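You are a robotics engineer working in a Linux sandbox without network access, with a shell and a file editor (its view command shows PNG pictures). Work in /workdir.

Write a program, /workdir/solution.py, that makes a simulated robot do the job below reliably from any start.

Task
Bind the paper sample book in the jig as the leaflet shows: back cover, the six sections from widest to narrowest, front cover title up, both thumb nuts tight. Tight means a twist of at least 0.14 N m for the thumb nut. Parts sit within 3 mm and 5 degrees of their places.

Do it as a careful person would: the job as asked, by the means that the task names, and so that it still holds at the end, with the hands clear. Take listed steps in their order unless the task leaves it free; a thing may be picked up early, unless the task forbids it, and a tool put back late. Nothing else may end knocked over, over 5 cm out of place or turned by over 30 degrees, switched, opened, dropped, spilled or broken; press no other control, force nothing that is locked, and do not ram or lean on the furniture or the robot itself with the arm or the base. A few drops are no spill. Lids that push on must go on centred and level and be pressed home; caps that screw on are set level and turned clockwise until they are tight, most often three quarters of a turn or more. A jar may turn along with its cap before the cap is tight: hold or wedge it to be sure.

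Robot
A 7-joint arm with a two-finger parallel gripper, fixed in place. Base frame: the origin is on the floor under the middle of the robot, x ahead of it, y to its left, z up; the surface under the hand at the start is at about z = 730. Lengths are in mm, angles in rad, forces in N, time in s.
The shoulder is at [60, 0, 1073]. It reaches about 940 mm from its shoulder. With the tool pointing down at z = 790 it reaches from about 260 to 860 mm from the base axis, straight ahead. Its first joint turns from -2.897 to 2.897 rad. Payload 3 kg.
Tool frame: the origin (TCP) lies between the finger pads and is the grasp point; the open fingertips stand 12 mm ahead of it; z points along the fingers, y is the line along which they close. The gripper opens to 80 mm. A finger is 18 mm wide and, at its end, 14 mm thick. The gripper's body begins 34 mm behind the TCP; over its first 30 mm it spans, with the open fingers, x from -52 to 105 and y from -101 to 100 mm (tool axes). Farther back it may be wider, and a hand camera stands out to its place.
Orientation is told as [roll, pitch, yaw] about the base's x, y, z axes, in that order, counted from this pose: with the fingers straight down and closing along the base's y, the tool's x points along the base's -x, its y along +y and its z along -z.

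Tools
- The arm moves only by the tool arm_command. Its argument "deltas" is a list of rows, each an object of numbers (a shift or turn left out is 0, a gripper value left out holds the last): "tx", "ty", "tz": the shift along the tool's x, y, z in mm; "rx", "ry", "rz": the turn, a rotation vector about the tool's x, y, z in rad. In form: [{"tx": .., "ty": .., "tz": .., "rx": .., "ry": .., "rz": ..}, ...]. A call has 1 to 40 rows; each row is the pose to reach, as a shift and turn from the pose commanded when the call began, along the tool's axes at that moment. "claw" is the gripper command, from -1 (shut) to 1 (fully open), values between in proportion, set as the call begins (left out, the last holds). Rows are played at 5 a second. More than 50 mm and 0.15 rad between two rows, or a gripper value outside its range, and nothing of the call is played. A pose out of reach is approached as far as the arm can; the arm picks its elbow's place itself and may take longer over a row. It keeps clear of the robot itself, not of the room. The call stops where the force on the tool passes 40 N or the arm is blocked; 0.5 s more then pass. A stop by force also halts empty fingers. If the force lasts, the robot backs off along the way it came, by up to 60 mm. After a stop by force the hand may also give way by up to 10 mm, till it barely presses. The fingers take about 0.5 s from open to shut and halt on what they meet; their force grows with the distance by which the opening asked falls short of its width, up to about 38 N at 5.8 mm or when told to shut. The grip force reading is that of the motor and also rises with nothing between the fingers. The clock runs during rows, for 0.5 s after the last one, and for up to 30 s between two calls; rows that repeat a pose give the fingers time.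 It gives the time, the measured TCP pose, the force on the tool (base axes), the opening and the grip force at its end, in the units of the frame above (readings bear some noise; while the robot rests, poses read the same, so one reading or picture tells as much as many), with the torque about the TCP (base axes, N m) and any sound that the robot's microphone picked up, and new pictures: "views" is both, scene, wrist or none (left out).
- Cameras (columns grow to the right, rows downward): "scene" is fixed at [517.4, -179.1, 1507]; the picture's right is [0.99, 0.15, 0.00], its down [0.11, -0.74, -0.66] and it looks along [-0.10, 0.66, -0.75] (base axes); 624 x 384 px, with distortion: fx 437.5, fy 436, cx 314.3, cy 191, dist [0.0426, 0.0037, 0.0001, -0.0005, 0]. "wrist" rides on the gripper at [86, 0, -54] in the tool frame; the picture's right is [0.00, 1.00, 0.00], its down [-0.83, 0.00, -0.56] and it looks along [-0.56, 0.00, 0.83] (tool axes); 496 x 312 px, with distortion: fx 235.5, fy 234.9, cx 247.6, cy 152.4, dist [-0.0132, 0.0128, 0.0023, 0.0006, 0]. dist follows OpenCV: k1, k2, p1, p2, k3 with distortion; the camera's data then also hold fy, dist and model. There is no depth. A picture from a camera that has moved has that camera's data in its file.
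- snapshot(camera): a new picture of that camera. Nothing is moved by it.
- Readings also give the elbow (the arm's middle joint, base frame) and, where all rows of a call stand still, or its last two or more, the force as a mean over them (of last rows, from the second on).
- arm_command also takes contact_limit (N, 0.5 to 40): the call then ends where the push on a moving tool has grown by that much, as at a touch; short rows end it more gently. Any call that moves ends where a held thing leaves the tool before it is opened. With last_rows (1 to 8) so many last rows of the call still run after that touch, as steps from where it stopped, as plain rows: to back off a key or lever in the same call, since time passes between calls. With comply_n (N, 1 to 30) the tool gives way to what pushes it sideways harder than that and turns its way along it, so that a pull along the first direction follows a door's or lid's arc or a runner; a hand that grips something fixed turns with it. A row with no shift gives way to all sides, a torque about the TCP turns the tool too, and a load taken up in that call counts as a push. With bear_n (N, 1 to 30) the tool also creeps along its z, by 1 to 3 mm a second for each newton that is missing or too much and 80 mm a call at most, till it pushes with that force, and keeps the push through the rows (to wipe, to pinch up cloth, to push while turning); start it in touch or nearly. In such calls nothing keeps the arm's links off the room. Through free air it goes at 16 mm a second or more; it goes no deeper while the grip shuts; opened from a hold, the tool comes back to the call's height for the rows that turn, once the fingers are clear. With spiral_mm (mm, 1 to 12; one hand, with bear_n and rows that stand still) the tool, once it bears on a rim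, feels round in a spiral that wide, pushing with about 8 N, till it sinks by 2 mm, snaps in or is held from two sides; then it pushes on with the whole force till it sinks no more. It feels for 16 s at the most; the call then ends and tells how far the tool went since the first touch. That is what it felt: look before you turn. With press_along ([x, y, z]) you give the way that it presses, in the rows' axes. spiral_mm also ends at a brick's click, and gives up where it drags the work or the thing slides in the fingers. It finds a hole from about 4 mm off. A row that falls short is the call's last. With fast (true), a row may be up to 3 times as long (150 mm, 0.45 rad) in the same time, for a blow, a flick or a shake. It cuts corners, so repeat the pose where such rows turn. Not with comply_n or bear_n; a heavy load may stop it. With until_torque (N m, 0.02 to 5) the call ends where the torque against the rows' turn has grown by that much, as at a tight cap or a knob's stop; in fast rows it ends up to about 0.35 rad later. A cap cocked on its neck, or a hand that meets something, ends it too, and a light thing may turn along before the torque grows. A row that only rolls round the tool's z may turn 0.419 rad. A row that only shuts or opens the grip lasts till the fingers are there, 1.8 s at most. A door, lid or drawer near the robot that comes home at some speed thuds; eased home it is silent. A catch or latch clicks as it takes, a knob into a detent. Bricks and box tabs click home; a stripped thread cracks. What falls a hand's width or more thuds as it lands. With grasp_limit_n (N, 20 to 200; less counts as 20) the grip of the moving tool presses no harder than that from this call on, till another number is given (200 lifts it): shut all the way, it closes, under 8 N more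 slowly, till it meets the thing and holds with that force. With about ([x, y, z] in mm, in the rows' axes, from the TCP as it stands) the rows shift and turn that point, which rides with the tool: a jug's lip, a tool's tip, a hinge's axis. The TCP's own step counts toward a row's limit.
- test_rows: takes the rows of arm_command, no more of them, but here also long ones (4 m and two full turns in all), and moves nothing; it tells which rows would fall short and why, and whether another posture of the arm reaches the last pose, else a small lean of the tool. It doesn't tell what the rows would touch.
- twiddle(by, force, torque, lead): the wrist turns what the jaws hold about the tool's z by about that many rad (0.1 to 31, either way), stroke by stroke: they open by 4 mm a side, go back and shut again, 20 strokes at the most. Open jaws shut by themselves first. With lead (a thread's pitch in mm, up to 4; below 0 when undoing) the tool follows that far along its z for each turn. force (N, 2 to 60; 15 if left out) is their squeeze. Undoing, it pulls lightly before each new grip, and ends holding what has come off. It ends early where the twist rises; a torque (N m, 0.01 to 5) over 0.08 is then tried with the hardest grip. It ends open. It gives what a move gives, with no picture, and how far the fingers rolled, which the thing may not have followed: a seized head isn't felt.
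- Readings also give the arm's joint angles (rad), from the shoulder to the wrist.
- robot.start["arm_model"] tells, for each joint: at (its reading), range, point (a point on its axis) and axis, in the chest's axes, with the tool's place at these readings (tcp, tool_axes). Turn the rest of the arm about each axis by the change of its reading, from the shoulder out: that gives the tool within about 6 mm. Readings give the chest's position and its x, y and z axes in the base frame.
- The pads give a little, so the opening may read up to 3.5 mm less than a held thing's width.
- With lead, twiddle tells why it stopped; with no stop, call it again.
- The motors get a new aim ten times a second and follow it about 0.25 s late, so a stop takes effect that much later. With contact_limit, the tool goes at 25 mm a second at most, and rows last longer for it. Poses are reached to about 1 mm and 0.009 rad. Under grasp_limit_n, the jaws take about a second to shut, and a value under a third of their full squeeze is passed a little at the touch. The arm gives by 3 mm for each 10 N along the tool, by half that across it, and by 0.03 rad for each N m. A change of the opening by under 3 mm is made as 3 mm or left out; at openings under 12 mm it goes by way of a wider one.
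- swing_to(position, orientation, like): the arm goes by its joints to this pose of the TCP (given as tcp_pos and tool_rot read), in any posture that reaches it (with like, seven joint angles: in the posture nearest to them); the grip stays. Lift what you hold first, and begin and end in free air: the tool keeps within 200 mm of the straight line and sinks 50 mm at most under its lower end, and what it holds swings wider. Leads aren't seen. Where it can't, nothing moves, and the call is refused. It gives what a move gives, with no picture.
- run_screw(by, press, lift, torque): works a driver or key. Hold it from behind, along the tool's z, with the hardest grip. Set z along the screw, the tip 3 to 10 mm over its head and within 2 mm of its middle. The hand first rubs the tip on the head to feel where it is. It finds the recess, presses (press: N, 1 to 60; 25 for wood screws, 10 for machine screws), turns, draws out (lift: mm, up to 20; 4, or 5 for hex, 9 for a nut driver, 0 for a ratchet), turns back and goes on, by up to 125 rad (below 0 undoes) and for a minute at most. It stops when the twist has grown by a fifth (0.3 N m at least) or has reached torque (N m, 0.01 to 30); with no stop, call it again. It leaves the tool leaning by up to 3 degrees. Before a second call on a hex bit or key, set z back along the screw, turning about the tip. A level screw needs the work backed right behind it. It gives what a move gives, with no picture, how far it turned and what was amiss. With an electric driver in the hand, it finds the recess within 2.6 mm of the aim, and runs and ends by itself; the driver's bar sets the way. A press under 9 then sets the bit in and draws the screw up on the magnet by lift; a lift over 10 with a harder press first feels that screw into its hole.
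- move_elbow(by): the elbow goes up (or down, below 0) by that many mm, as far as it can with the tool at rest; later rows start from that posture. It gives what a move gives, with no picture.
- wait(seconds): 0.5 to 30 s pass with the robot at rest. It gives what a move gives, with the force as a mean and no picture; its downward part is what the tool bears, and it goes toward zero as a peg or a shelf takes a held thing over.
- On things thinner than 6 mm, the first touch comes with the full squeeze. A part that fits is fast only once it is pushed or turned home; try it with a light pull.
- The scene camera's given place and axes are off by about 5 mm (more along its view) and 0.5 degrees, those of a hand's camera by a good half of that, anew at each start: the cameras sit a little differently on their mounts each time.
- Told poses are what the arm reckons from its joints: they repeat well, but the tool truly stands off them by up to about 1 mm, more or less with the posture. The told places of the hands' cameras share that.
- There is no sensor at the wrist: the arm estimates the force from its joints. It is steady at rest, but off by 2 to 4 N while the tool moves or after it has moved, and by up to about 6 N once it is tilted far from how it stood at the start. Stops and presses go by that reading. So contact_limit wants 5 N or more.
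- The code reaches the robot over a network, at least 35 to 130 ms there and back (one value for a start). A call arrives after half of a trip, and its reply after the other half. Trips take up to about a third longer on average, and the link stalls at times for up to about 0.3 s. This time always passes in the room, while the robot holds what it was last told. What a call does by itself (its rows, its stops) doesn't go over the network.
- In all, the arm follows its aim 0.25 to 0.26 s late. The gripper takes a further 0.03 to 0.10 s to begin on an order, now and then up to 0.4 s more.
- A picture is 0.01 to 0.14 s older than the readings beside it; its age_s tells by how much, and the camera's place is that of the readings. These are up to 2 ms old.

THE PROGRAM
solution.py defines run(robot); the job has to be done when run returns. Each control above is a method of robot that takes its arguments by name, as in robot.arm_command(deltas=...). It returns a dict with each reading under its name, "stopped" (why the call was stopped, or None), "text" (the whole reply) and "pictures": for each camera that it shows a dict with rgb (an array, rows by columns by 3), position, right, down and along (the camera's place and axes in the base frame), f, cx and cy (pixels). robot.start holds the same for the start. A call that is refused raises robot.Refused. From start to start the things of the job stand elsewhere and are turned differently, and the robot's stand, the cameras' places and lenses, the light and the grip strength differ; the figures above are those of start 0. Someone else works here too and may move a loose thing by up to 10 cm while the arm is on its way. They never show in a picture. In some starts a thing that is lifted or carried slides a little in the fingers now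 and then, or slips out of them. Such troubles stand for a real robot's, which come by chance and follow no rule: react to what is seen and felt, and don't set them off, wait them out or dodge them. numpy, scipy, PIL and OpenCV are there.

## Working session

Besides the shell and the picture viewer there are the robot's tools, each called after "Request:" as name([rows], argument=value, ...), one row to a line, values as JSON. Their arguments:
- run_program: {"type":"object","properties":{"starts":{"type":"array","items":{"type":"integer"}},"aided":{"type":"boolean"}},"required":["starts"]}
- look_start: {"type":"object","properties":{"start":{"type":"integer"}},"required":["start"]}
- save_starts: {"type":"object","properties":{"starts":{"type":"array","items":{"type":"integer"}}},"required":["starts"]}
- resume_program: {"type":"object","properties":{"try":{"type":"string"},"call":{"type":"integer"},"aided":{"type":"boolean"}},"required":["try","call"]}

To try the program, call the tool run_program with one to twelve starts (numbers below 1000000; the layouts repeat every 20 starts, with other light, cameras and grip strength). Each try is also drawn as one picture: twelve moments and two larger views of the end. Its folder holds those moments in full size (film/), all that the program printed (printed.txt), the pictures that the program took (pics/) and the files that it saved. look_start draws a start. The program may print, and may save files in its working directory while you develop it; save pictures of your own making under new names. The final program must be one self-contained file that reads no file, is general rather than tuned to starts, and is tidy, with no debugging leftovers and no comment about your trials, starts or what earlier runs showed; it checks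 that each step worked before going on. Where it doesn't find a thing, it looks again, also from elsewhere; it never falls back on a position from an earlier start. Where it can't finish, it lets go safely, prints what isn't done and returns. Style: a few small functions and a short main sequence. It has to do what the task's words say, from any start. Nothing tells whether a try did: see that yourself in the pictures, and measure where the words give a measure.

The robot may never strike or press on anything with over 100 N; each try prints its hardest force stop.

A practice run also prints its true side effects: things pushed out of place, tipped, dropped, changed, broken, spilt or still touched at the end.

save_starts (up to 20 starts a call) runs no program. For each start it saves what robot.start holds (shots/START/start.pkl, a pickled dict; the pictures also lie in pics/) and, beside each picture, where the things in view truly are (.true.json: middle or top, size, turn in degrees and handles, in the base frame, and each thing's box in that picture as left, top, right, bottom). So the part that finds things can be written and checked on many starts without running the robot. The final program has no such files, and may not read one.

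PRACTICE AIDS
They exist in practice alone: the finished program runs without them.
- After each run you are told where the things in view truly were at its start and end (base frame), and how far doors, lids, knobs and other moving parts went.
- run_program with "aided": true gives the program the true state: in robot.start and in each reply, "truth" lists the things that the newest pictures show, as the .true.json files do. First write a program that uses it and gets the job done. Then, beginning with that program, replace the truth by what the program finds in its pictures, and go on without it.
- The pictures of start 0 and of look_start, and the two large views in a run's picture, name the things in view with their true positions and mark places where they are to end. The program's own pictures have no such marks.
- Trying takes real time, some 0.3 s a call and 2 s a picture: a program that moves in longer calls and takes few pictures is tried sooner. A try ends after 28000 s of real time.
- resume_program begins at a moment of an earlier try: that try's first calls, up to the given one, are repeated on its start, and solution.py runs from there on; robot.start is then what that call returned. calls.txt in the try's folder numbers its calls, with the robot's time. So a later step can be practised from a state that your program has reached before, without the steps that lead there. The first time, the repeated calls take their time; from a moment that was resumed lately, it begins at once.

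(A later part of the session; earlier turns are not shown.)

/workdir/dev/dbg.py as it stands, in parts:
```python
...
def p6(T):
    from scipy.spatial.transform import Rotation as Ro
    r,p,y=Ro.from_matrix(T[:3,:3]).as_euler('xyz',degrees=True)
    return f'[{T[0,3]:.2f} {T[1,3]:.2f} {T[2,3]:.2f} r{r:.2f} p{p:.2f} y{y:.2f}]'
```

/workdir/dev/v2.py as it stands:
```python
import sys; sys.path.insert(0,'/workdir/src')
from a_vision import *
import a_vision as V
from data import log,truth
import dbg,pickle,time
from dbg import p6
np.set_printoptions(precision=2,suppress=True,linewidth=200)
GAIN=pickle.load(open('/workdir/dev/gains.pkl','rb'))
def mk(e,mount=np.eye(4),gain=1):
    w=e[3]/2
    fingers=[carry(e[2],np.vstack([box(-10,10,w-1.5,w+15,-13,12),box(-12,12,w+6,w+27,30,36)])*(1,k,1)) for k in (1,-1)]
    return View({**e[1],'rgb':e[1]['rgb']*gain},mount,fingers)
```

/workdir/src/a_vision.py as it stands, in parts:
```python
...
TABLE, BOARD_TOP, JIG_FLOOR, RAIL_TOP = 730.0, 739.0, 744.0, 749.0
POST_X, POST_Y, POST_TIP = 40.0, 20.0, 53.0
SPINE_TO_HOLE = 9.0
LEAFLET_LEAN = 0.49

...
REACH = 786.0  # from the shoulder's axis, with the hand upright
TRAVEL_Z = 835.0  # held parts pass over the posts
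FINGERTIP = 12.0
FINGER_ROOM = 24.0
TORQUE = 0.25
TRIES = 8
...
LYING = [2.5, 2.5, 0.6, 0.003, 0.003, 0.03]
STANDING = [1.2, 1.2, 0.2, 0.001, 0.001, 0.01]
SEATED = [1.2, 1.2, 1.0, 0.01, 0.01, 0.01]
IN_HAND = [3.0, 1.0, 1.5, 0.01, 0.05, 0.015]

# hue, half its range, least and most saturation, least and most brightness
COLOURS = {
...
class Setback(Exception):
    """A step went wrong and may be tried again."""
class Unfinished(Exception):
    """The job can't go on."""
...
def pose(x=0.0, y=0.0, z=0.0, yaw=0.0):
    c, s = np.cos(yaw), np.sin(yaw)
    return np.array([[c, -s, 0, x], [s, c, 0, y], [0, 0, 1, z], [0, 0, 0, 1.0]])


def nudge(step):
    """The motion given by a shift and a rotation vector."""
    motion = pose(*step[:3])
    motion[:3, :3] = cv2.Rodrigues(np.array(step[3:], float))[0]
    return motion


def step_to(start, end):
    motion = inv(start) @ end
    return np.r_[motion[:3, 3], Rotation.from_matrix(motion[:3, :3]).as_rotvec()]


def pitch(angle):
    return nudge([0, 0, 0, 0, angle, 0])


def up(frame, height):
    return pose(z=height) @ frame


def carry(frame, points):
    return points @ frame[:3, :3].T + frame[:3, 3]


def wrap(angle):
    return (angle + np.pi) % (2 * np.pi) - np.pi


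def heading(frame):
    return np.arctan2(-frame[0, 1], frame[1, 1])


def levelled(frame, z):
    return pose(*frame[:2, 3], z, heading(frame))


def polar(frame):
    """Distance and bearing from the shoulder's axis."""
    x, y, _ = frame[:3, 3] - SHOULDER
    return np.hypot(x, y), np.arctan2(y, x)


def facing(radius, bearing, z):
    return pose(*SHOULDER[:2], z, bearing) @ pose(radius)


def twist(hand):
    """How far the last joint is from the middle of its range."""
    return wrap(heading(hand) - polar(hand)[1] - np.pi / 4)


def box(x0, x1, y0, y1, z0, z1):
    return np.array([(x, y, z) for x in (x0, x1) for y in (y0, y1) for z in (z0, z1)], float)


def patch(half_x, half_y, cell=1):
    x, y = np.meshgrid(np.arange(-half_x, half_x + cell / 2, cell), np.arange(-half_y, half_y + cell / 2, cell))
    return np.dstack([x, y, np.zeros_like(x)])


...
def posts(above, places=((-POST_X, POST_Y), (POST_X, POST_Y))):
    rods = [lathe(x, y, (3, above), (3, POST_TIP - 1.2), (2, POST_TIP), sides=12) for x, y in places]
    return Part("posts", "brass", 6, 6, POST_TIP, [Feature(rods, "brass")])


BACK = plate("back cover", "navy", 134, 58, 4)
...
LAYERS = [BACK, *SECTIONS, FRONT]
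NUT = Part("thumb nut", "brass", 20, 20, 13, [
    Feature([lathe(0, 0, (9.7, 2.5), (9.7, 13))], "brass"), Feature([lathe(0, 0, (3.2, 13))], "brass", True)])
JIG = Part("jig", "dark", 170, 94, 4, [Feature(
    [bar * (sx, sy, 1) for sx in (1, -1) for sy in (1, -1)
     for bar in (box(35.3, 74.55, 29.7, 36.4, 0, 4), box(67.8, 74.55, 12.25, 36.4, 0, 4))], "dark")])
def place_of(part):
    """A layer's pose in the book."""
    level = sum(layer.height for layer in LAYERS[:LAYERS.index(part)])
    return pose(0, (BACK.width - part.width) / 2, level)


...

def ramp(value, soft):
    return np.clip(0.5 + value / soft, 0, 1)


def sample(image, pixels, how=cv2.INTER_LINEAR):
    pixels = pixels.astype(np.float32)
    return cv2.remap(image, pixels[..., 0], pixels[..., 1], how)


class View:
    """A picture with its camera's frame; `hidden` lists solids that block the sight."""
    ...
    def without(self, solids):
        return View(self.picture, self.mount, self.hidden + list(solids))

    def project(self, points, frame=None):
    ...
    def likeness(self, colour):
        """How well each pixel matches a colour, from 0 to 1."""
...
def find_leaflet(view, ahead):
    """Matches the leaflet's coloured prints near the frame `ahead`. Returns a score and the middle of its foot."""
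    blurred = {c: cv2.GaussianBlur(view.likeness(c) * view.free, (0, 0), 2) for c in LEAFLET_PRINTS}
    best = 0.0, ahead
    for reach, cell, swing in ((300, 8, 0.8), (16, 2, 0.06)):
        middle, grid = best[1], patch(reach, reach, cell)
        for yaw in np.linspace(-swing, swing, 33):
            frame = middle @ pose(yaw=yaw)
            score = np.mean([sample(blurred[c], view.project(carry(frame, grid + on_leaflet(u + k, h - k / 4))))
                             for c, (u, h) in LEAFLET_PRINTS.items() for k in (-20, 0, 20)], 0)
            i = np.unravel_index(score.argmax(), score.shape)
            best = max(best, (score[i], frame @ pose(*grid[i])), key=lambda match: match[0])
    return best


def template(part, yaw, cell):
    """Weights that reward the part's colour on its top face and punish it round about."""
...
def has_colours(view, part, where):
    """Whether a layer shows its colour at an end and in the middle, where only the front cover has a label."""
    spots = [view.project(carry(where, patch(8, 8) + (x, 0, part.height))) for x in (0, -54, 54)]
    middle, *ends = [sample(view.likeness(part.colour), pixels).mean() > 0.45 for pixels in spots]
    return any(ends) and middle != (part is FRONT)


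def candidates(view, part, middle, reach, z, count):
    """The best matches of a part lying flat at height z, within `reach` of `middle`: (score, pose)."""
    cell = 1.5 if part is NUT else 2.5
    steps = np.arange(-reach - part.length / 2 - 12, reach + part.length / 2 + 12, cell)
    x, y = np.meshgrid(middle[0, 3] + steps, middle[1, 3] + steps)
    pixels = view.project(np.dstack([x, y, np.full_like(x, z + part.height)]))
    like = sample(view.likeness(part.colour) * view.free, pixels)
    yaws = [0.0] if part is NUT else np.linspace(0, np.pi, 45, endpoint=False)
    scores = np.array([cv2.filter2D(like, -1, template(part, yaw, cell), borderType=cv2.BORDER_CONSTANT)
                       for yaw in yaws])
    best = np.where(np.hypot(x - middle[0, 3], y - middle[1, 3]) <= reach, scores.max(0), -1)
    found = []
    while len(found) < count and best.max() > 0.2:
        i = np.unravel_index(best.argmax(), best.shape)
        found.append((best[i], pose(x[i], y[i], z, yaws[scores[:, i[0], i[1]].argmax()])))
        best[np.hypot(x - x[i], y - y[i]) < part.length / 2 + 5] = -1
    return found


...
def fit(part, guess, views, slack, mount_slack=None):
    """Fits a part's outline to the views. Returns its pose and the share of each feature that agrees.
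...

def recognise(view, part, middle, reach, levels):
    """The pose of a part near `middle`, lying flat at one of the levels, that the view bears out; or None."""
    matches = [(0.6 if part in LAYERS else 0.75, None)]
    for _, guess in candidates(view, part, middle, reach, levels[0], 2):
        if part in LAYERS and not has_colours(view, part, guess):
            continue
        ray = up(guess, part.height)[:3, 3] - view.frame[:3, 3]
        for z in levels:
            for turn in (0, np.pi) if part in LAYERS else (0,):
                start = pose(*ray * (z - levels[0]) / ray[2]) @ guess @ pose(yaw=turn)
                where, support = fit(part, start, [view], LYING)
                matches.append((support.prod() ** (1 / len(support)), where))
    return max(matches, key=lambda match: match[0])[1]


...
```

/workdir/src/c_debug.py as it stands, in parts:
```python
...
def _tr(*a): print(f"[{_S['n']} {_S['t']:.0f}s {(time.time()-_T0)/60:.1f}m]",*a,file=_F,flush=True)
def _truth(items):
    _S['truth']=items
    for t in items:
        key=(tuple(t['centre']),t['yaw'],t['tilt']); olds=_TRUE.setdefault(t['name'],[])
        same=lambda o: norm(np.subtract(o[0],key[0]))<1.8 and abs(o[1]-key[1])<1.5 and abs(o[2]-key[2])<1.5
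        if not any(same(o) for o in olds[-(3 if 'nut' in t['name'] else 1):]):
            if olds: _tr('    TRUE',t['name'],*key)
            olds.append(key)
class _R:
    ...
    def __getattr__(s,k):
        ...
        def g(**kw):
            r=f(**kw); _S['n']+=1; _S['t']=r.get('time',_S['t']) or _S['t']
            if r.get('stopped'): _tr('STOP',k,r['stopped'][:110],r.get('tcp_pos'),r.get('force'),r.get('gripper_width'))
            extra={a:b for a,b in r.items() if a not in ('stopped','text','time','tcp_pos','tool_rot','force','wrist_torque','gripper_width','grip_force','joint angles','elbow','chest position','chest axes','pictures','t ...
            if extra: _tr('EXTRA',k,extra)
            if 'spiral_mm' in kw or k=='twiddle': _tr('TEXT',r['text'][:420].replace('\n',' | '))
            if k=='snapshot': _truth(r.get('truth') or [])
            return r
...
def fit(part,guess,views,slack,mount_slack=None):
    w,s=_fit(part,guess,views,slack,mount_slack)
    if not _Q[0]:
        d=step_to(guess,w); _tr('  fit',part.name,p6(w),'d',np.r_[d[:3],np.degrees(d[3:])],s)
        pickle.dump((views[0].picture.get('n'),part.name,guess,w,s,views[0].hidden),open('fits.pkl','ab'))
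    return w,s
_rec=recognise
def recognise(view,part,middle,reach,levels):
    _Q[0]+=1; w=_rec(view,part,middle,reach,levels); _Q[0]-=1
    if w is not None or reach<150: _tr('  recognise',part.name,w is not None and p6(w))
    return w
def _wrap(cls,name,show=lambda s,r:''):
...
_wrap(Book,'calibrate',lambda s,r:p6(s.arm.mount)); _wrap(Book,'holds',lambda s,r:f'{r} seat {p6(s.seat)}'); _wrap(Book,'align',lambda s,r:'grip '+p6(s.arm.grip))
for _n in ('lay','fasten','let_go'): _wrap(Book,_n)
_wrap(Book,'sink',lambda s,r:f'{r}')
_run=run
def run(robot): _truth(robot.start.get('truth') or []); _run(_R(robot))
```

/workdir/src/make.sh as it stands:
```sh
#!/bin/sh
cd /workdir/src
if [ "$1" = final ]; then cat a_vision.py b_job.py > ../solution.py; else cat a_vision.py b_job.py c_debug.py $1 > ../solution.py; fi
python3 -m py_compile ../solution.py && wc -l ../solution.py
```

View /workdir/v/jigs.png

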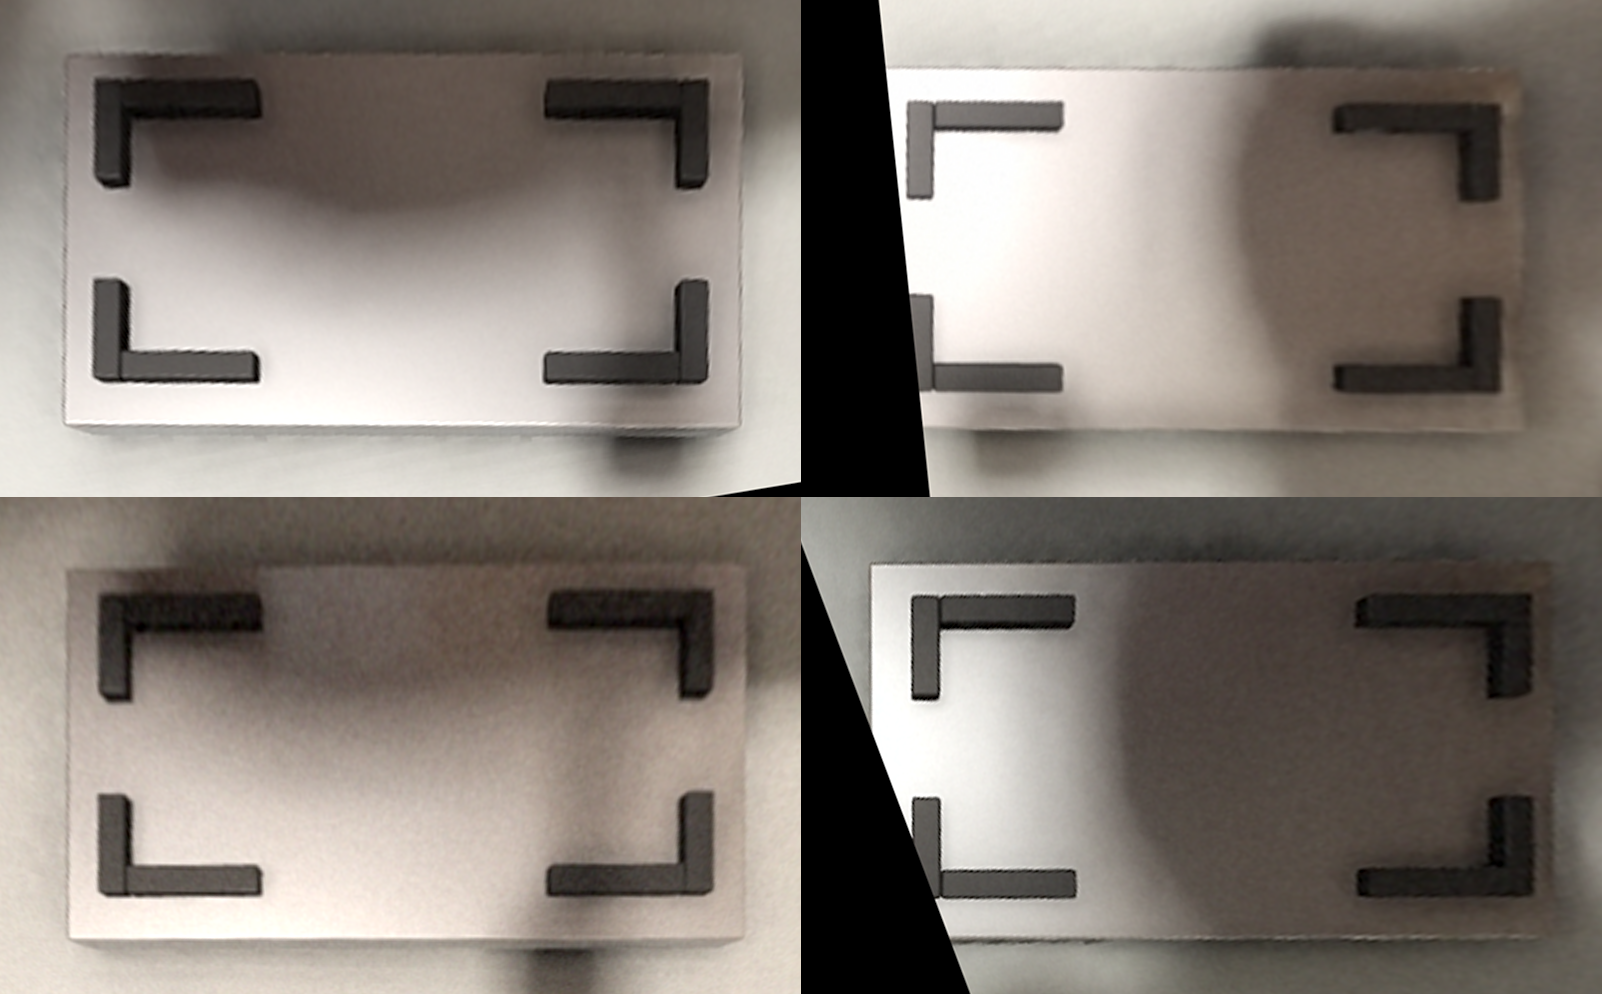

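```bash
cd /workdir/src; mkdir -p old; cp a_vision.py old/a_012.py; cp b_job.py old/b_012.py; cp c_debug.py old/c_012.py
python3 - <<'E'
import re
s=open('a_vision.py').read()
def rep(a,b,n=1):
    global s
    assert s.count(a)>=1,a
    s=s.replace(a,b) if n==0 else s.replace(a,b,n)
rep('''POST_X, POST_Y, POST_TIP = 40.0, 20.0, 53.0
''','''POST_X, POST_Y, POST_TIP = 40.0, 20.0, 53.0
BOOK_HEIGHT = 44.0
''')
rep('''FINGERTIP = 12.0
''','''CAMERA = np.array([-86.2, 0.0, 54.2])  # in the hand's frame
FINGERTIP = 12.0
''')
rep('''STANDING = [1.2''','''TUMBLED = [4.0, 4.0, 8.0, 0.15, 0.08, 0.04]
STANDING = [1.2''')
rep('''IN_HAND = [3.0, 1.0, 1.5, 0.01, 0.05, 0.015]
''','''IN_HAND = [3.0, 1.0, 1.5, 0.01, 0.05, 0.015]
NUT_IN_HAND = [3.0, 0.5, 0.1, 0.003, 0.02, 0.001]
''')
rep('''def candidates(view, part, middle, reach, z, count):''','''def candidates(views, part, middle, reach, z, count):''')
rep('''    pixels = view.project(np.dstack([x, y, np.full_like(x, z + part.height)]))
    like = sample(view.likeness(part.colour) * view.free, pixels)
''','''    plane = np.dstack([x, y, np.full_like(x, z + part.height)])
    like = sum(sample(view.likeness(part.colour) * view.free, view.project(plane)) for view in views)
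    like /= np.maximum(sum(sample(view.free, view.project(plane)) for view in views), 1)
''')
i=s.index('def recognise(')
s=s[:i]+'''def recognise(views, part, middle, reach, levels, slacks=(LYING,)):
    """The pose of a part near `middle`, at about one of the levels, that the views bear out; or None."""
    found = [match for z in levels for match in candidates(views, part, middle, reach, z, 2)]
    guesses = [guess for _, guess in sorted(found, key=first, reverse=True)
               if part not in LAYERS or any(has_colours(view, part, guess) for view in views)]
    best = 0.6 if part in LAYERS else 0.75, None
    for guess in guesses[:4]:
        for turn in (0, np.pi) if part in LAYERS else (0,):
            where = guess @ pose(yaw=turn)
            for slack in slacks:
                where, support = fit(part, where, views, slack)
            best = max(best, (support.prod() ** (1 / len(support)), where), key=first)
        if best[0] > 0.85:
            break
    return best


def confirm(part, guess, views, slack):
    """The pose of a part that should be at about `guess`."""
    where, support = fit(part, guess, views, slack)
    if support.min() < 0.3 or support.mean() < 0.5:
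        raise Setback(f"the {part.name} can't be seen where it should be")
    return where
'''
rep('''    """The pose of a part near `middle`, at about one of the levels, that the views bear out; or None."""''','''    """A score and the pose of a part near `middle`, at about one of the levels; None unless the views bear it out."""''')
rep('''key=lambda match: match[0])
    return best


def template''','''key=first)
    return best


def template''')
rep('''def ramp(value, soft):''','''def first(match):
    return match[0]


def ramp(value, soft):''')
open('a_vision.py','w').write(s)
E
cat > b_job.py <<'E'


# Moving

def path(start, goal, step):
    """Poses along a straight line; the hand turns the way that its last joint allows."""
    turn = twist(goal) - twist(start) + wrap(polar(goal)[1] - polar(start)[1])
    begin, end = (step_to(pose(), frame @ pose(yaw=-heading(frame))) for frame in (start, goal))
    change = end - begin
    count = int(max(norm(change[:3]) / step, (abs(turn) + norm(change[3:])) / 0.13)) + 1
    return [nudge(begin + change * t) @ pose(yaw=heading(start) + turn * t) for t in np.arange(1, count + 1) / count]


def misfit(frame, goal):
    """The larger of the sideways errors at two points as far apart as the posts."""
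    error = step_to(frame, goal)
    return np.hypot(error[0], abs(error[1]) + POST_X * abs(error[5]))


class Arm:
    """Moves the hand, whose frame has z up and x pointing from the camera to the fingers."""
    TO_TOOL = np.array([-1, 1, -1, -1, 1, -1])

    def __init__(self, robot):
        self.robot = robot
        self.mount = self.aim = pose()
        self.tint = 1.0
        self.held = self.grip = None
        self.read(robot.start, 1)
        self.skew = (robot.start["pictures"]["wrist"]["position"] - carry(self.hand, CAMERA)) * (1, 1, 0)

    @property
    def load(self):
        """The pose of the held part."""
        return self.hand @ self.grip

    def read(self, reply, trust):
        """Takes in a reply, and draws the pose thought to be commanded towards the measured one."""
        self.hand = pose(*reply["tcp_pos"])
        self.hand[:3, :3] = Rotation.from_euler("xyz", reply["tool_rot"]).as_matrix()
        self.opening = reply["gripper_width"]
        self.aim = self.aim @ nudge(step_to(self.aim, self.hand) * (1 if reply["stopped"] else trust))
        if self.held and self.opening < self.held.width - 5:
            lost, self.held = self.held, None
            raise Setback(f"the {lost.name} slipped out of the fingers")
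        return reply["stopped"]

    def play(self, frames, trust=0.6, **options):
        rows = [dict(zip(("tx", "ty", "tz", "rx", "ry", "rz"), (step_to(self.aim, frame) * self.TO_TOOL).tolist()))
                for frame in frames]
        reply = self.robot.arm_command(deltas=rows, **options)
        self.aim = frames[-1]
        return self.read(reply, trust)

    def move(self, goal, step=40.0, **options):
        """Goes straight to the goal. Returns why it was stopped, if it was."""
        frames = path(self.aim, goal, step)
        for i in range(0, len(frames), 30):
            stopped = self.play(frames[i:i + 30], **options)
            if stopped:
                return stopped
        return None

    def settle(self, goal, tolerance=2.0, step=40.0):
        """Goes to the goal through free air and corrects what is left over."""
        for _ in range(4):
            if self.move(goal, step):
                raise Setback("the hand was stopped on its way")
            if misfit(self.hand, goal) < tolerance and abs(self.hand[2, 3] - goal[2, 3]) < 1 + tolerance:
                return
        if norm(step_to(self.hand, goal)[:3]) > 5:
            raise Setback("a place is out of reach")

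    def travel(self, goal, tolerance=3.0):
        if self.aim[2, 3] < TRAVEL_Z - 5:
            self.move(up(self.aim, TRAVEL_Z - self.aim[2, 3]), 20)
        if goal[2, 3] < TRAVEL_Z - 5:
            self.settle(up(goal, TRAVEL_Z - goal[2, 3]), 5)
        self.settle(goal, tolerance)

    def lower(self, depth, step=0.8):
        """Goes down until the hand meets something. Returns how much of the depth is left."""
        bottom = self.hand[2, 3] - depth
        for _ in range(5):
            left = self.hand[2, 3] - bottom
            if not self.move(up(self.aim, -left), step, contact_limit=6) or self.hand[2, 3] - bottom > left - 0.7:
                break
        return self.hand[2, 3] - bottom

    def feel_in(self):
        """Feels round for the opening that the held part has missed, and pushes it in."""
        self.play([self.aim] * 2, 1, bear_n=6, spiral_mm=2.5)

    def open(self, width):
        self.held = None
        if abs(self.opening - width) > 1:
            self.play([self.aim] * 2, claw=float(np.clip(width / 40 - 1, -1, 1)))

    def close_on(self, part, where):
        self.play([self.aim] * 2, claw=-1.0, grasp_limit_n=25)
        if abs(self.opening - part.width) > 4:
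            raise Setback(f"the fingers missed the {part.name}")
        self.held, self.grip = part, inv(self.hand) @ where
        self.grip[1, 3] = 0

    def look(self):
        gap = self.opening / 2
        finger = np.vstack([box(-10, 10, gap - 1.5, gap + 15, -13, 12), box(-12, 12, gap + 6, gap + 27, 30, 36)])
        picture = self.robot.snapshot(camera="wrist")["pictures"]["wrist"]
        picture = {**picture, "rgb": picture["rgb"] / self.tint, "position": picture["position"] - self.skew}
        return View(picture, self.mount, [carry(self.hand, finger * (1, side, 1)) for side in (1, -1)])

    def look_twice(self, hand, apart):
        """Two views from either side of a pose of the open hand, which together tell heights."""
        views = []
        for side in sorted((apart / 2, -apart / 2), key=lambda y: abs(y - (inv(hand) @ self.aim)[1, 3])):
            self.travel(hand @ pose(y=side), 6)
            self.open(80)
            views.append(self.look())
        return views


# The job

def grasp_pose(part, where):
    """The hand on a part: across its middle, fingertips just under a plate or just over a nut's foot."""
    return where @ pose(z=FINGERTIP + (2.5 if part is NUT else -part.height / 3), yaw=np.pi)


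def covers(part, where, points):
    return (abs(carry(inv(where), points)[:, :2]) < (part.length / 2, part.width / 2)).all(1).any()


class Bench:
    """Knows where things are, and takes them."""
    HAND = np.vstack([box(-32, 52, -101, 101, 34, 64), box(-105, -60, -25, 25, 34, 80)])

    def __init__(self, arm):
        self.arm = arm
        eye = View(arm.robot.start["pictures"]["scene"]).frame
        self.middle = pose(*eye[:3, 3] + eye[:3, 2] * (TABLE - eye[2, 3]) / eye[2, 2])
        self.overviews = []
        self.leaflet, self.leaflet_score = None, 0.35
        self.last_seen = {}
        self.loose = list(LAYERS)

    def overview(self, *swings):
        """Looks over the table from high up, and notes where the leaflet stands."""
        radius, bearing = polar(self.middle)
        self.overviews = []
        for swing in swings:
            self.arm.travel(facing(np.clip(radius - 170, 350, 560), bearing + swing, TABLE + 280) @ pitch(-0.25), 10)
            self.arm.open(80)
            self.overviews.append(self.arm.look())
            score, foot = find_leaflet(self.overviews[-1], facing(radius + 180, bearing, TABLE) @ pose(yaw=-np.pi / 2))
            if score > self.leaflet_score:
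                self.leaflet, self.leaflet_score = foot, score

    def allows(self, hand):
        """Whether the hand can be there without stretching the arm or touching the leaflet."""
        if self.leaflet is not None:
            x, y, z = carry(inv(self.leaflet) @ hand, self.HAND).T
            if x.min() < 230 and x.max() > -230 and (y - z * np.tan(LEAFLET_LEAN)).max() > -15:
                return False
        return polar(hand)[0] <= REACH

    def hints(self, part, z):
        """Places where the part may be: where it was, then what overviews from several sides show."""
        if part in self.last_seen:
            yield self.last_seen[part]
        for swings, count in (((), 2), ((0.0,), 3), ((0.3, -0.3), 4), ((-0.7, 0.7), 4), ((0.15, -0.15), 6)):
            if swings:
                self.overview(*swings)
            found = [match for view in self.overviews for match in candidates([view], part, self.middle, 520, z, 6)]
            yield from [where for _, where in sorted(found, key=first, reverse=True) if 330 < polar(where)[0] < 930
                        and (self.leaflet is None or (inv(self.leaflet) @ where)[1, 3] < 0)][:count]

    def find(self, part, hidden=()):
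        """Searches for a part. Returns its pose and the views that show it."""
        levels = {JIG: [JIG_FLOOR], NUT: [BOARD_TOP, TABLE]}.get(part, [RAIL_TOP, BOARD_TOP, TABLE])
        visited = []
        for hint in self.hints(part, levels[0]):
            if any(norm(hint[:2, 3] - other[:2, 3]) < 40 for other in visited[-4:]):
                continue
            visited.append(hint)
            radius, bearing = polar(hint)
            views = self.arm.look_twice(facing(min(radius - 60, 760), bearing, TABLE + 160), 80)
            views = [view.without(hidden) for view in views]
            score, where = recognise(views, part, hint, 130, levels)
            if score < 0.8 and part is not JIG:
                other = recognise(views, part, hint, 130, TABLE + np.arange(5, 70, 12), (TUMBLED, TUMBLED))
                where = other[1] if other[0] > score + 0.05 else where
            if where is not None:
                self.last_seen[part] = where
                return where, views
        raise Unfinished(f"the {part.name} can't be found")

    def neighbours(self, part, where, views):
        """The other loose layers that the views show near a part, with their poses."""
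        found = {other: recognise(views, other, where, 170, [RAIL_TOP])[1] for other in self.loose if other is not part}
        found = {other: there for other, there in found.items() if there is not None}
        self.last_seen.update(found)
        return found.items()

    def make_room(self, part, where, views, least=None):
        """Draws a part nearer, by `least` or until the hand can take it, after whatever lies in its way.

        Returns whether anything was moved.
        """
        quarters = np.round(wrap(polar(where)[1] + np.pi - heading(where)) / (np.pi / 2))
        homeward = levelled(where, where[2, 3]) @ pose(yaw=quarters * np.pi / 2)
        shifted = [pose(*homeward[:3, 0] * distance) for distance in range(0, 160, 2)]
        fingers = carry(where, np.array([(x, y, 0) for x in (-10, 10) for y in np.linspace(-1, 1, 9)])
                        * (1, part.width / 2 + FINGER_ROOM, 0))
        others = self.neighbours(part, where, views)
        ahead = [(other, there) for other, there in others if (inv(homeward) @ there)[0, 3] > 0]
        behind = [(other, there) for other, there in others if (inv(homeward) @ there)[0, 3] <= 0]
        if least is None:
            least = 2 * next((i for i, shift in enumerate(shifted) if self.allows(shift @ grasp_pose(part, where))
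                              and not any(covers(*other, carry(shift, fingers)) for other in behind)), 0)
            least += 5 * (least > 0)
        swept = np.vstack([carry(shift, fingers) for shift in shifted[:least // 2 + 1]])
        blocking = [other for other in ahead if covers(*other, swept)]
        if blocking:
            other, there = min(blocking, key=lambda other: (inv(homeward) @ other[1])[0, 3])
            needed = 2 * next((i for i, shift in enumerate(shifted) if not covers(other, shift @ there, swept)), 0)
            self.make_room(other, *self.find(other), needed + 3)
        if least:
            self.draw(part, where, homeward, least)
        return bool(least or blocking)

    def draw(self, part, where, homeward, distance):
        """Slides a part towards the robot under the fingertips of the leaning hand, which reaches farther."""
        depth, breadth, _ = np.ptp(carry(inv(homeward) @ where, part.body), axis=0)
        hand = homeward @ pose(max(depth / 2 - 12, 0), 0, part.height) @ pitch(0.6) @ pose(-9, 0, FINGERTIP)
        self.arm.open(np.clip(breadth - 80, 0, 50))
        self.arm.travel(up(hand, 45))
        if misfit(confirm(part, where, [self.arm.look()], LYING), where) > 6:
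            raise Setback(f"the {part.name} has moved")
        self.arm.settle(up(hand, 25), step=15)
        if self.arm.lower(20, 4) > 3 or abs(self.arm.lower(10) - 5) > 3:
            raise Setback(f"the fingertips missed the {part.name}")
        down = -self.arm.aim[2, :3] * Arm.TO_TOOL[:3]
        shift = pose(*homeward[:3, 0] * distance)
        self.arm.move(shift @ self.arm.aim, 6, bear_n=7, press_along=down.tolist())
        self.arm.move(up(self.arm.aim, 20), 10)
        self.last_seen[part] = shift @ where

    def take(self, part, target, hidden=(), turn=0.0):
        """Picks a part up so that the hand can set it on the target. Returns where it lay."""
        for _ in range(4):
            where, views = self.find(part, hidden)
            if part is NUT:
                where = pose(*where[:3, 3], polar(where)[1] - np.pi / 2 + turn)
            if not self.make_room(part, where, views):
                break
        ways = [pose(), pose(yaw=np.pi)]
        way = min(ways, key=lambda way: max(abs(twist(grasp_pose(part, f) @ way)) for f in (where, target)))
        self.arm.travel(up(grasp_pose(part, where) @ way, 60))
        self.arm.open(part.width + 12)
        where = confirm(part, where, [self.arm.look()], [2.5, 2.5, 0.2, 0.001, 0.001, 0.001] if part is NUT else LYING)
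        self.arm.settle(up(grasp_pose(part, where) @ way, 14), 0.8, 20)
        if self.arm.lower(14, 2) > 4.5:
            raise Setback(f"the fingers can't get down beside the {part.name}")
        self.arm.close_on(part, where)
        return where


class Book:
    """The jig and what has been put into it."""

    def __init__(self, arm, bench):
        self.arm, self.bench = arm, bench
        self.jig = None
        self.seat = pose()  # the back cover's play in the jig
        self.layers, self.nuts = [], []
        self.source = None

    def calibrate(self):
        """Finds the jig, and the wrist camera's true seat from views of it all round."""
        self.bench.overview(0.0)
        jig, views = self.bench.find(JIG)
        for yaw in (-np.pi / 2, 0, np.pi / 2, np.pi):
            for z in (TRAVEL_Z, JIG_FLOOR + 40):
                self.arm.travel(facing(*polar(jig), z) @ pose(yaw=yaw) @ pose(10), 5)
                views.append(self.arm.look())
        jig, support = fit(JIG, levelled(jig, JIG_FLOOR), views, [3, 3, 0.2, 0.002, 0.002, 0.03], [4] * 3 + [0.006] * 3)
        if support[0] < 0.75:
            raise Setback("the views of the jig don't agree")
        view = views[0]
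        self.arm.mount = inv(view.told) @ view.frame
        grey = np.median(sample(view.rgb, view.project(carry(jig, patch(30, 25)))), (0, 1))
        self.arm.tint *= grey / grey.mean()
        self.bench.middle = levelled(jig, TABLE)
        self.bench.overview(0.25, -0.25)
        self.jig = min((levelled(jig, JIG_FLOOR) @ pose(yaw=yaw) for yaw in (0, np.pi)),
                       key=lambda jig: abs(wrap(twist(grasp_pose(BACK, jig)) - 0.4)))

    def prepare(self):
        for _ in range(3):
            self.attempt(self.calibrate)
            if self.jig is not None:
                return
        raise Unfinished("the jig can't be measured")

    def stack(self, layers):
        return [carry(self.jig @ place_of(layer) @ np.diag([1.02, 1.04, 1, 1]), layer.body) for layer in layers]

    def look(self, layers):
        """Measures the jig from above, following it if it has been moved. Returns the views."""
        for _ in range(4):
            try:
                views = self.arm.look_twice(self.jig @ pose(-10, 5, 105, np.pi), 70)
                around = [view.without(self.stack(layers)) for view in views]
                self.jig = levelled(confirm(JIG, self.jig, around, STANDING), JIG_FLOOR)
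                return views
            except Setback:
                self.bench.last_seen[JIG] = self.jig
                found = levelled(self.bench.find(JIG)[0], JIG_FLOOR)
                self.jig = found @ pose(yaw=np.pi * np.round(wrap(heading(self.jig) - heading(found)) / np.pi))
        raise Unfinished("the jig can't be measured")

    def holds(self, part):
        """Whether the layer lies in its place."""
        views = self.look(self.layers + [part])
        place = self.jig @ place_of(part)
        where, support = fit(part, place, views, SEATED)
        error = step_to(place, where)
        if support[0] < 0.6 or norm(error[:2]) > 3 or abs(error[2]) > 2 or not has_colours(views[0], part, where):
            return False
        if part is BACK:
            self.seat = inv(self.jig) @ levelled(fit(part, place, views, STANDING)[0], JIG_FLOOR)
        return True

    def align(self, landmark, where, offset):
        """Brings the held part to an offset from a landmark, measuring both in the same pictures."""
        arm, part = self.arm, self.arm.held
        for _ in range(5):
            view = arm.look()
            held = confirm(part, arm.load, [view], NUT_IN_HAND if part is NUT else IN_HAND)
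            arm.grip = inv(arm.hand) @ held
            blocked = self.stack(self.layers if landmark is JIG else [])
            blocked += [carry(held, solid) for feature in part.features for solid in feature.solids]
            where = levelled(confirm(landmark, where, [view.without(blocked)], STANDING), where[2, 3])
            if misfit(held, where @ offset) < 0.55 and abs(step_to(held, where @ offset)[2]) < 1.8:
                break
            arm.settle(where @ offset @ inv(arm.grip), 0.45, 10)
        return where

    def lay(self, part):
        """Threads a layer on the posts, or sets the back cover between the stops."""
        arm = self.arm
        place = self.seat @ place_of(part)
        self.source = self.bench.take(part, self.jig @ place)
        entry = levelled(place, JIG.height if part is BACK else POST_TIP)
        arm.travel(self.jig @ up(entry, 15) @ inv(arm.grip))
        for _ in range(3):
            self.jig = self.align(JIG, self.jig, up(entry, 3))
            if self.sink(JIG_FLOOR + place[2, 3]):
                arm.open(part.width + 8)
                return
            arm.settle(up(arm.aim, JIG_FLOOR + entry[2, 3] + 8 - arm.load[2, 3]), step=5)
        raise Setback(f"the {part.name} won't go in")

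    def sink(self, level):
        """Lowers the held layer until it, or a fingertip, is just over the level. Returns whether it got there."""
        arm = self.arm

        def gap():
            return min(arm.hand[2, 3] - FINGERTIP, arm.load[2, 3]) - level

        caught = arm.lower(min(16, gap() - 0.3)) > 1  # past the posts' tips and the shoulders under their threads
        for _ in range(3):
            if not self.kept_grip():
                return False
            if not caught or gap() < 1.2:
                break
            arm.feel_in()
        if gap() > 4:
            arm.lower(gap() - 3, 3)
        if 1 < gap() < 5:
            arm.lower(gap() - 0.3, 0.5)
        return gap() < 1.5

    def kept_grip(self):
        """Whether the held part is still where it was in the fingers, not pushed up or tipped by a post."""
        arm = self.arm
        change = step_to(arm.load, fit(arm.held, arm.load, [arm.look()], IN_HAND)[0])
        arm.grip = arm.grip @ nudge(change)
        return change[2] + POST_X * abs(change[4]) < 3

    def add(self, part):
        for _ in range(TRIES):
            self.attempt(self.lay, part)
            if self.holds(part):
                self.layers.append(part)
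                self.bench.loose.remove(part)
                return
        raise Unfinished(f"the {part.name} isn't in its place")

    def post(self, x):
        return self.jig @ self.seat @ pose(x, POST_Y)

    def start_nut(self, x, turn):
        """Sets a nut over the tip of a post and screws it down. Returns whether it came tight."""
        arm, post = self.arm, self.post(x)
        self.bench.last_seen.pop(NUT, None)
        fastened = [carry(up(self.post(other), BOOK_HEIGHT), NUT.body) for other in self.nuts]
        self.source = self.bench.take(NUT, post, fastened + self.stack(self.layers), turn)
        arm.travel(up(post, POST_TIP + 15) @ inv(arm.grip))
        for _ in range(3):
            post = self.align(posts(BOOK_HEIGHT, [(0, 0)]), post, pose(z=POST_TIP + 3))
            arm.lower(8, 0.5)
            if arm.load[2, 3] > post[2, 3] + POST_TIP - 1.6:
                arm.feel_in()
            if 1.6 < post[2, 3] + POST_TIP - arm.load[2, 3] < 6:
                return self.tighten(post)
            arm.settle(up(post, POST_TIP + 10) @ inv(arm.grip), step=5)
        raise Setback("the nut won't go on its post")

    def tighten(self, post):
        arm = self.arm
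        arm.held = None
        for _ in range(6):
            stopped = arm.read(arm.robot.twiddle(by=12, force=15, torque=TORQUE, lead=1), 1)
            if stopped:
                return "torque" in stopped
            lowest = grasp_pose(NUT, up(post, BOOK_HEIGHT))[2, 3]
            arm.settle(pose(*post[:2, 3], max(arm.hand[2, 3], lowest), heading(arm.hand)), 0.7)
        return False

    def retighten(self, nut):
        """Goes on with a nut that is on its post, after backing it off in case it was cocked."""
        arm = self.arm
        arm.travel(up(grasp_pose(NUT, nut), 14), 1)
        arm.open(NUT.width + 10)
        if arm.lower(14, 2) > 3:
            raise Setback("the fingers can't get down beside the nut")
        arm.read(arm.robot.twiddle(by=-3, force=30, lead=-1), 1)
        return self.tighten(levelled(nut, JIG_FLOOR))

    def nut_on(self, x):
        """The pose of the nut on a post, or None."""
        views = self.look(self.layers)
        nut, support = fit(NUT, up(self.post(x), BOOK_HEIGHT + 2), views, [0.8, 0.8, 3, 0.001, 0.001, 0.001])
        return nut if support.min() > 0.5 else None

    def fasten(self, x):
        nut = None
        for tried in range(TRIES):
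            step = (self.start_nut, x, tried * np.pi / 3) if nut is None else (self.retighten, nut)
            tight = self.attempt(*step)
            nut = self.nut_on(x)
            if tight and nut is not None and nut[2, 3] < JIG_FLOOR + BOOK_HEIGHT + 2:
                self.nuts.append(x)
                return
        raise Unfinished("a thumb nut isn't tight")

    def attempt(self, step, *arguments):
        """Runs a step. After a setback, the hand puts back what it holds and lets go."""
        try:
            return step(*arguments)
        except Setback as setback:
            print(f"Setback: {setback}")
            self.let_go()
            return None

    def let_go(self):
        arm = self.arm
        try:
            if arm.held:
                arm.travel(up(self.source, 20) @ inv(arm.grip))
                arm.lower(20, 1.5)
        except Setback as setback:
            print(f"Setback: {setback}")
        arm.open(min(80, max(arm.opening + 8, 20)))

    def left_to_do(self):
        return [part.name for part in LAYERS[len(self.layers):]] + ["thumb nut"] * (2 - len(self.nuts))


def run(robot):
    arm = Arm(robot)
    book = Book(arm, Bench(arm))
    try:
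        book.prepare()
        for part in LAYERS:
            book.add(part)
        for x in (-POST_X, POST_X):
            book.fasten(x)
        print("The book is bound.")
    except (Unfinished, Setback, robot.Refused) as reason:
        print(f"Stopped: {reason}. Not done: {', '.join(book.left_to_do())}.")
        book.let_go()
    arm.move(up(arm.aim, max(0, TABLE + 200 - arm.aim[2, 3])))
E
grep -n "twiddle" /workdir/runs/012_start1/trace.txt | grep -v TEXT | cut -c1-200; grep -h "TEXT" /workdir/runs/012_start1/trace.txt | head -2; grep -c . /workdir/runs/012_start1/calls.txt; grep twiddle /workdir/runs/012_start1/calls.txt | cut -c1-400 | head
```

```text
354:[395 543s 34.9m] STOP twiddle the grip shut on nothing [442.8, 595.2, 809.1] [-1.3, -0.5, 0.0] 0.0
355:[395 543s 34.9m] EXTRA twiddle {'fingers rolled': 1.92, 'strokes': 2}
357:[397 546s 35.1m] STOP twiddle the jaws are shut, and hold nothing [441.6, 596.0, 809.1] [-0.5, -0.4, -0.8] 0.0
358:[397 546s 35.1m] EXTRA twiddle {'fingers rolled': 0.0, 'strokes': 0}
360:[404 553s 35.4m] STOP twiddle the jaws are shut, and hold nothing [441.8, 596.7, 809.2] [-0.9, 0.1, -0.8] 0.0
361:[404 553s 35.4m] EXTRA twiddle {'fingers rolled': 0.0, 'strokes': 0}
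363:[406 556s 35.5m] STOP twiddle the jaws are shut, and hold nothing [441.8, 596.8, 809.3] [-1.1, 0.1, -0.4] 0.0
364:[406 556s 35.5m] EXTRA twiddle {'fingers rolled': 0.0, 'strokes': 0}
366:[409 559s 35.7m] STOP twiddle the jaws are shut, and hold nothing [441.6, 596.7, 809.2] [-1.3, -0.5, 0.0] 0.0
367:[409 559s 35.7m] EXTRA twiddle {'fingers rolled': 0.0, 'strokes': 0}
369:[412 563s 35.9m] STOP twiddle the jaws are shut, and hold nothing [441.4, 596.0, 809.0] [-1.7, 0.2, 0.4] 0.0
370:[412 563s 35.9m] EXTRA twiddle {'fingers rolled': 0.0, 'strokes': 0}
372:[416 568s 36.1m] STOP twiddle the jaws are shut, and hold nothing [441.5, 596.4, 809.3] [-1.0, -0.5, -0.3] 0.0
373:[416 568s 36.1m] EXTRA twiddle {'fingers rolled': 0.0, 'strokes': 0}
407:[473 653s 42.5m] STOP twiddle the grip shut on nothing [442.1, 593.9, 808.1] [-0.7, 0.9, -0.2] 0.0
408:[473 653s 42.5m] EXTRA twiddle {'fingers rolled': 1.92, 'strokes': 2}
410:[475 656s 42.7m] STOP twiddle the jaws are shut, and hold nothing [441.4, 596.7, 808.1] [-0.3, 0.2, -0.6] 0.0
411:[475 656s 42.7m] EXTRA twiddle {'fingers rolled': 0.0, 'strokes': 0}
413:[477 659s 42.9m] STOP twiddle the jaws are shut, and hold nothing [441.4, 596.7, 808.1] [-0.3, 0.2, -0.5] 0.0
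414:[477 659s 42.9m] EXTRA twiddle {'fingers rolled': 0.0, 'strokes': 0}
416:[480 663s 43.1m] STOP twiddle the jaws are shut, and hold nothing [441.4, 596.7, 808.4] [-0.2, 0.2, -0.7] 0.0
417:[480 663s 43.1m] EXTRA twiddle {'fingers rolled': 0.0, 'strokes': 0}
419:[483 667s 43.3m] STOP twiddle the jaws are shut, and hold nothing [441.3, 596.7, 808.2] [-0.4, 1.3, -0.2] 0.0
420:[483 667s 43.3m] EXTRA twiddle {'fingers rolled': 0.0, 'strokes': 0}
422:[485 670s 43.4m] STOP twiddle the jaws are shut, and hold nothing [441.6, 596.8, 808.5] [-0.9, 0.8, -0.8] 0.0
423:[485 670s 43.4m] EXTRA twiddle {'fingers rolled': 0.0, 'strokes': 0}
425:[487 673s 43.6m] STOP twiddle the jaws are shut, and hold nothing [441.8, 596.8, 808.5] [-0.9, 0.8, -0.6] 0.0
426:[487 673s 43.6m] EXTRA twiddle {'fingers rolled': 0.0, 'strokes': 0}
[395 543s 34.9m] TEXT time: 542.8 | tcp_pos: [442.8, 595.2, 809.1] | tool_rot: [0.01, 0.0, 2.094] | force: [-1.3, -0.5, 0.0] | mean force: [-1.3, -0.49, -0.04] | wrist_torque: [-0.02, -0.12, 0.16] | gripper_width: 0.0 | grip_force: 0.0 | joint angles: [0.885, 0.836, 0.138, 1.511, -0.134, 0.813, -1.023] | elbow: [233.9, 231.0, 1224.0] | chest position: [-0.1, -0.1, 1073.0] | chest axes: [[1.0, 0.0, 0.0], [0.0, 1.0, 0.0], [0.0, 0.0, 1.0]] | fingers rolled: 1.92 | st
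[397 546s 35.1m] TEXT time: 545.7 | tcp_pos: [441.6, 596.0, 809.1] | tool_rot: [0.002, 0.002, 2.094] | force: [-0.5, -0.4, -0.8] | mean force: [-0.52, -0.4, -0.78] | wrist_torque: [-0.01, -0.04, 0.08] | gripper_width: 0.0 | grip_force: 0.0 | joint angles: [0.892, 0.833, 0.134, 1.518, -0.14, 0.803, -1.016] | elbow: [233.0, 231.0, 1225.2] | chest position: [-0.1, -0.1, 1073.0] | chest axes: [[1.0, 0.0, 0.0], [0.0, 1.0, 0.0], [0.0, 0.0, 1.0]] | fingers rolled: 0.0 | 
508
395 542.8 s twiddle
397 545.7 s twiddle
404 552.7 s twiddle
406 555.6 s twiddle
409 559.4 s twiddle
412 563.1 s twiddle
416 567.7 s twiddle
473 653.4 s twiddle
475 656.3 s twiddle
477 659.2 s twiddle
```

```bash
cd /workdir/src; python3 - <<'E'
s=open('b_job.py').read()
def rep(a,b):
    global s
    assert s.count(a)>=1,a
    s=s.replace(a,b)
rep('''        self.held = self.grip = None
        self.read''','''        self.held = self.grip = None
        self.last_seen = {}
        self.read''')
rep('''        if self.held and self.opening < self.held.width - 5:
            lost, self.held = self.held, None
            raise Setback(f"the {lost.name} slipped out of the fingers")
''','''        if self.held:
            self.last_seen[self.held] = self.load
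            if self.opening < self.held.width - 5:
                lost, self.held = self.held, None
                raise Setback(f"the {lost.name} slipped out of the fingers")
''')
rep('''        self.last_seen = {}
        self.loose''','''        self.last_seen = arm.last_seen
        self.loose''')
rep('''        self.bench.last_seen.pop(NUT, None)
        fastened''','''        fastened''')
rep('''                self.nuts.append(x)
''','''                self.nuts.append(x)
                self.bench.last_seen.pop(NUT)
''')
rep('''return "torque" in stopped''','''return "rose to the torque" in stopped''')
rep('''        """Goes on with a nut that is on its post, after backing it off in case it was cocked."""''','''        """Goes on with a nut that is on its post."""''')
rep('''        arm.read(arm.robot.twiddle(by=-3, force=30, lead=-1), 1)
''','')
open('b_job.py','w').write(s)
s=open('c_debug.py').read()
rep('''def recognise(view,part,middle,reach,levels):
    _Q[0]+=1; w=_rec(view,part,middle,reach,levels); _Q[0]-=1
    if w is not None or reach<150: _tr('  recognise',part.name,w is not None and p6(w))
    return w''','''def recognise(view,part,middle,reach,levels,slacks=(LYING,)):
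    _Q[0]+=1; sc,w=_rec(view,part,middle,reach,levels,slacks); _Q[0]-=1
    if w is not None or reach<150: _tr('  recognise',part.name,'tumbled' if len(slacks)>1 else '',f'{sc:.2f}',w is not None and p6(w))
    return sc,w''')
rep('''pickle.dump((views[0].picture.get('n'),''','''pickle.dump(([v.picture.get('n') for v in views],''')
rep("for _n in ('lay','fasten','let_go')","_wrap(Arm,'feel_in',lambda s,r:p6(s.hand))\nfor _n in ('lay','fasten','let_go','retighten')")
rep("r['text'][:420].replace('\\n',' | ')","' | '.join(l for l in r['text'].split('\\n') if not l.startswith(('chest','elbow','joint','mean','wrist_t','time')))[:600]")
rep("def run(robot): _truth(","def run(robot): import os; _tr(os.getcwd()); _truth(")
open('c_debug.py','w').write(s)
E
cat > quick.py <<'E'
def _tighten(s,post):
    s.arm.held=None
    st=s.arm.read(s.arm.robot.twiddle(by=4.5,force=15,torque=TORQUE,lead=1),1)
    return not st
Book.tighten=_tighten
_non=Book.nut_on
def _nut_on(s,x):
    n=_non(s,x)
    return None if n is None else levelled(n,788)
Book.nut_on=_nut_on
E
cat > offs.py <<'E'
_al=Book.align; _done=set(); _rng=np.random.default_rng()
def _align(s,landmark,where,offset):
    w=_al(s,landmark,where,offset); part=s.arm.held; key=(part.name,len(s.nuts))
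    if int(abs(s.arm.robot.start['tcp_pos'][0])*10)%2==0 and key not in _done:
        _done.add(key)
        r={'back cover':1.6,'yellow section':2.4,'pink section':2.0,'thumb nut':[1.5,3.0][len(s.nuts)]}.get(part.name,1.15)
        a=_rng.uniform(0,6.28); _tr('INJECT',r,round(a,1)); s.arm.settle(pose(r*np.cos(a),r*np.sin(a))@s.arm.hand,0.35)
    return w
Book.align=_align
E
sed -i 's/c_debug.py \$1/c_debug.py $@/' make.sh; ./make.sh quick.py offs.py; cd ../dev; cat r3.py; cat dbg.py
```

```text
1038 ../solution.py
from v2 import *
M=pickle.load(open('mounts.pkl','rb'))
P={p.name.split()[0]:p for p in LAYERS}; P['binding']=JIG
rows=[]
for s in map(int,sys.argv[1:]):
    L=log(s);T=truth(L)
    for e in L:
        if e[0] not in ('binding','back','green','pink','orange'): continue
        v=mk(e,M[s],GAIN[s]); t=T[e[0]]; mid=pose(*t['centre'][:2],749)
        for n,p in list(P.items())+[('nut',NUT)]:
            z={'binding':744,'nut':739}.get(n,749)
            for sc,g in candidates(v,p,mid,170,z,2):
                if p is JIG and e[0]!='binding': continue
                best=None
                for turn in (0,) if p in (JIG,NUT) else (0,np.pi):
                    w,su=fit(p,g@pose(yaw=turn),[v],LYING); m=su.prod()**(1/len(su))
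                    if best is None or m>best[0]: best=(m,w,su)
                m,w,su=best
                ts=[T[k] for k in T if k.startswith(n)]
                d=min(norm(w[:2,3]-t['centre'][:2]) for t in ts)
                rows.append((s,e[0],n,d,sc,m,float(p in (JIG,NUT) or has_colours(v,p,w)),su))
pickle.dump(rows,open(f'r3_{sys.argv[1]}.pkl','wb'))
import cv2, numpy as np, json, os
def load(run,n,cam='wrist'):
    b=f'/workdir/runs/{run}/pics/{n:03d}_{cam}'
    d=json.load(open(b+'.json')); d={k:(np.array(v) if isinstance(v,list) else v) for k,v in d.items()}
    d['rgb']=cv2.imread(b+'.png')[:,:,::-1].copy(); return d
def overlay(M,view,items,sc=2,text='',gamma=0.8):
    im=cv2.resize((255*(view.rgb[:,:,::-1]/255)**gamma).astype(np.uint8),None,fx=sc,fy=sc,interpolation=cv2.INTER_CUBIC)
    for part,where in items:
        e=M.Evidence(view,part,where,2)
        if not len(e.pixels): continue
        d,t=e.nearest(0.8)
        for p,o in zip(e.pixels,(abs(d)<0.8)&(t>0.2)):
            cv2.circle(im,tuple(np.round(((p+.5)*sc-.5)*16).astype(int)),14,(0,255,0) if o else (255,0,255),-1,cv2.LINE_AA,4)
    cv2.putText(im,text,(5,18),0,0.55,(255,255,255),3);cv2.putText(im,text,(5,18),0,0.55,(0,0,0),1)
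    return im
def tile(ims,out,cols=2):
    ims=list(ims)
    H=max(i.shape[0] for i in ims);W=max(i.shape[1] for i in ims)
    ims=[cv2.copyMakeBorder(i,0,H-i.shape[0],0,W-i.shape[1],0) for i in ims]
    while len(ims)%cols: ims.append(np.zeros_like(ims[0]))
    cv2.imwrite(out,np.vstack([np.hstack(ims[i:i+cols]) for i in range(0,len(ims),cols)]))
def p6(T):
    from scipy.spatial.transform import Rotation as Ro
    r,p,y=Ro.from_matrix(T[:3,:3]).as_euler('xyz',degrees=True)
    return f'[{T[0,3]:.2f} {T[1,3]:.2f} {T[2,3]:.2f} r{r:.2f} p{p:.2f} y{y:.2f}]'
```

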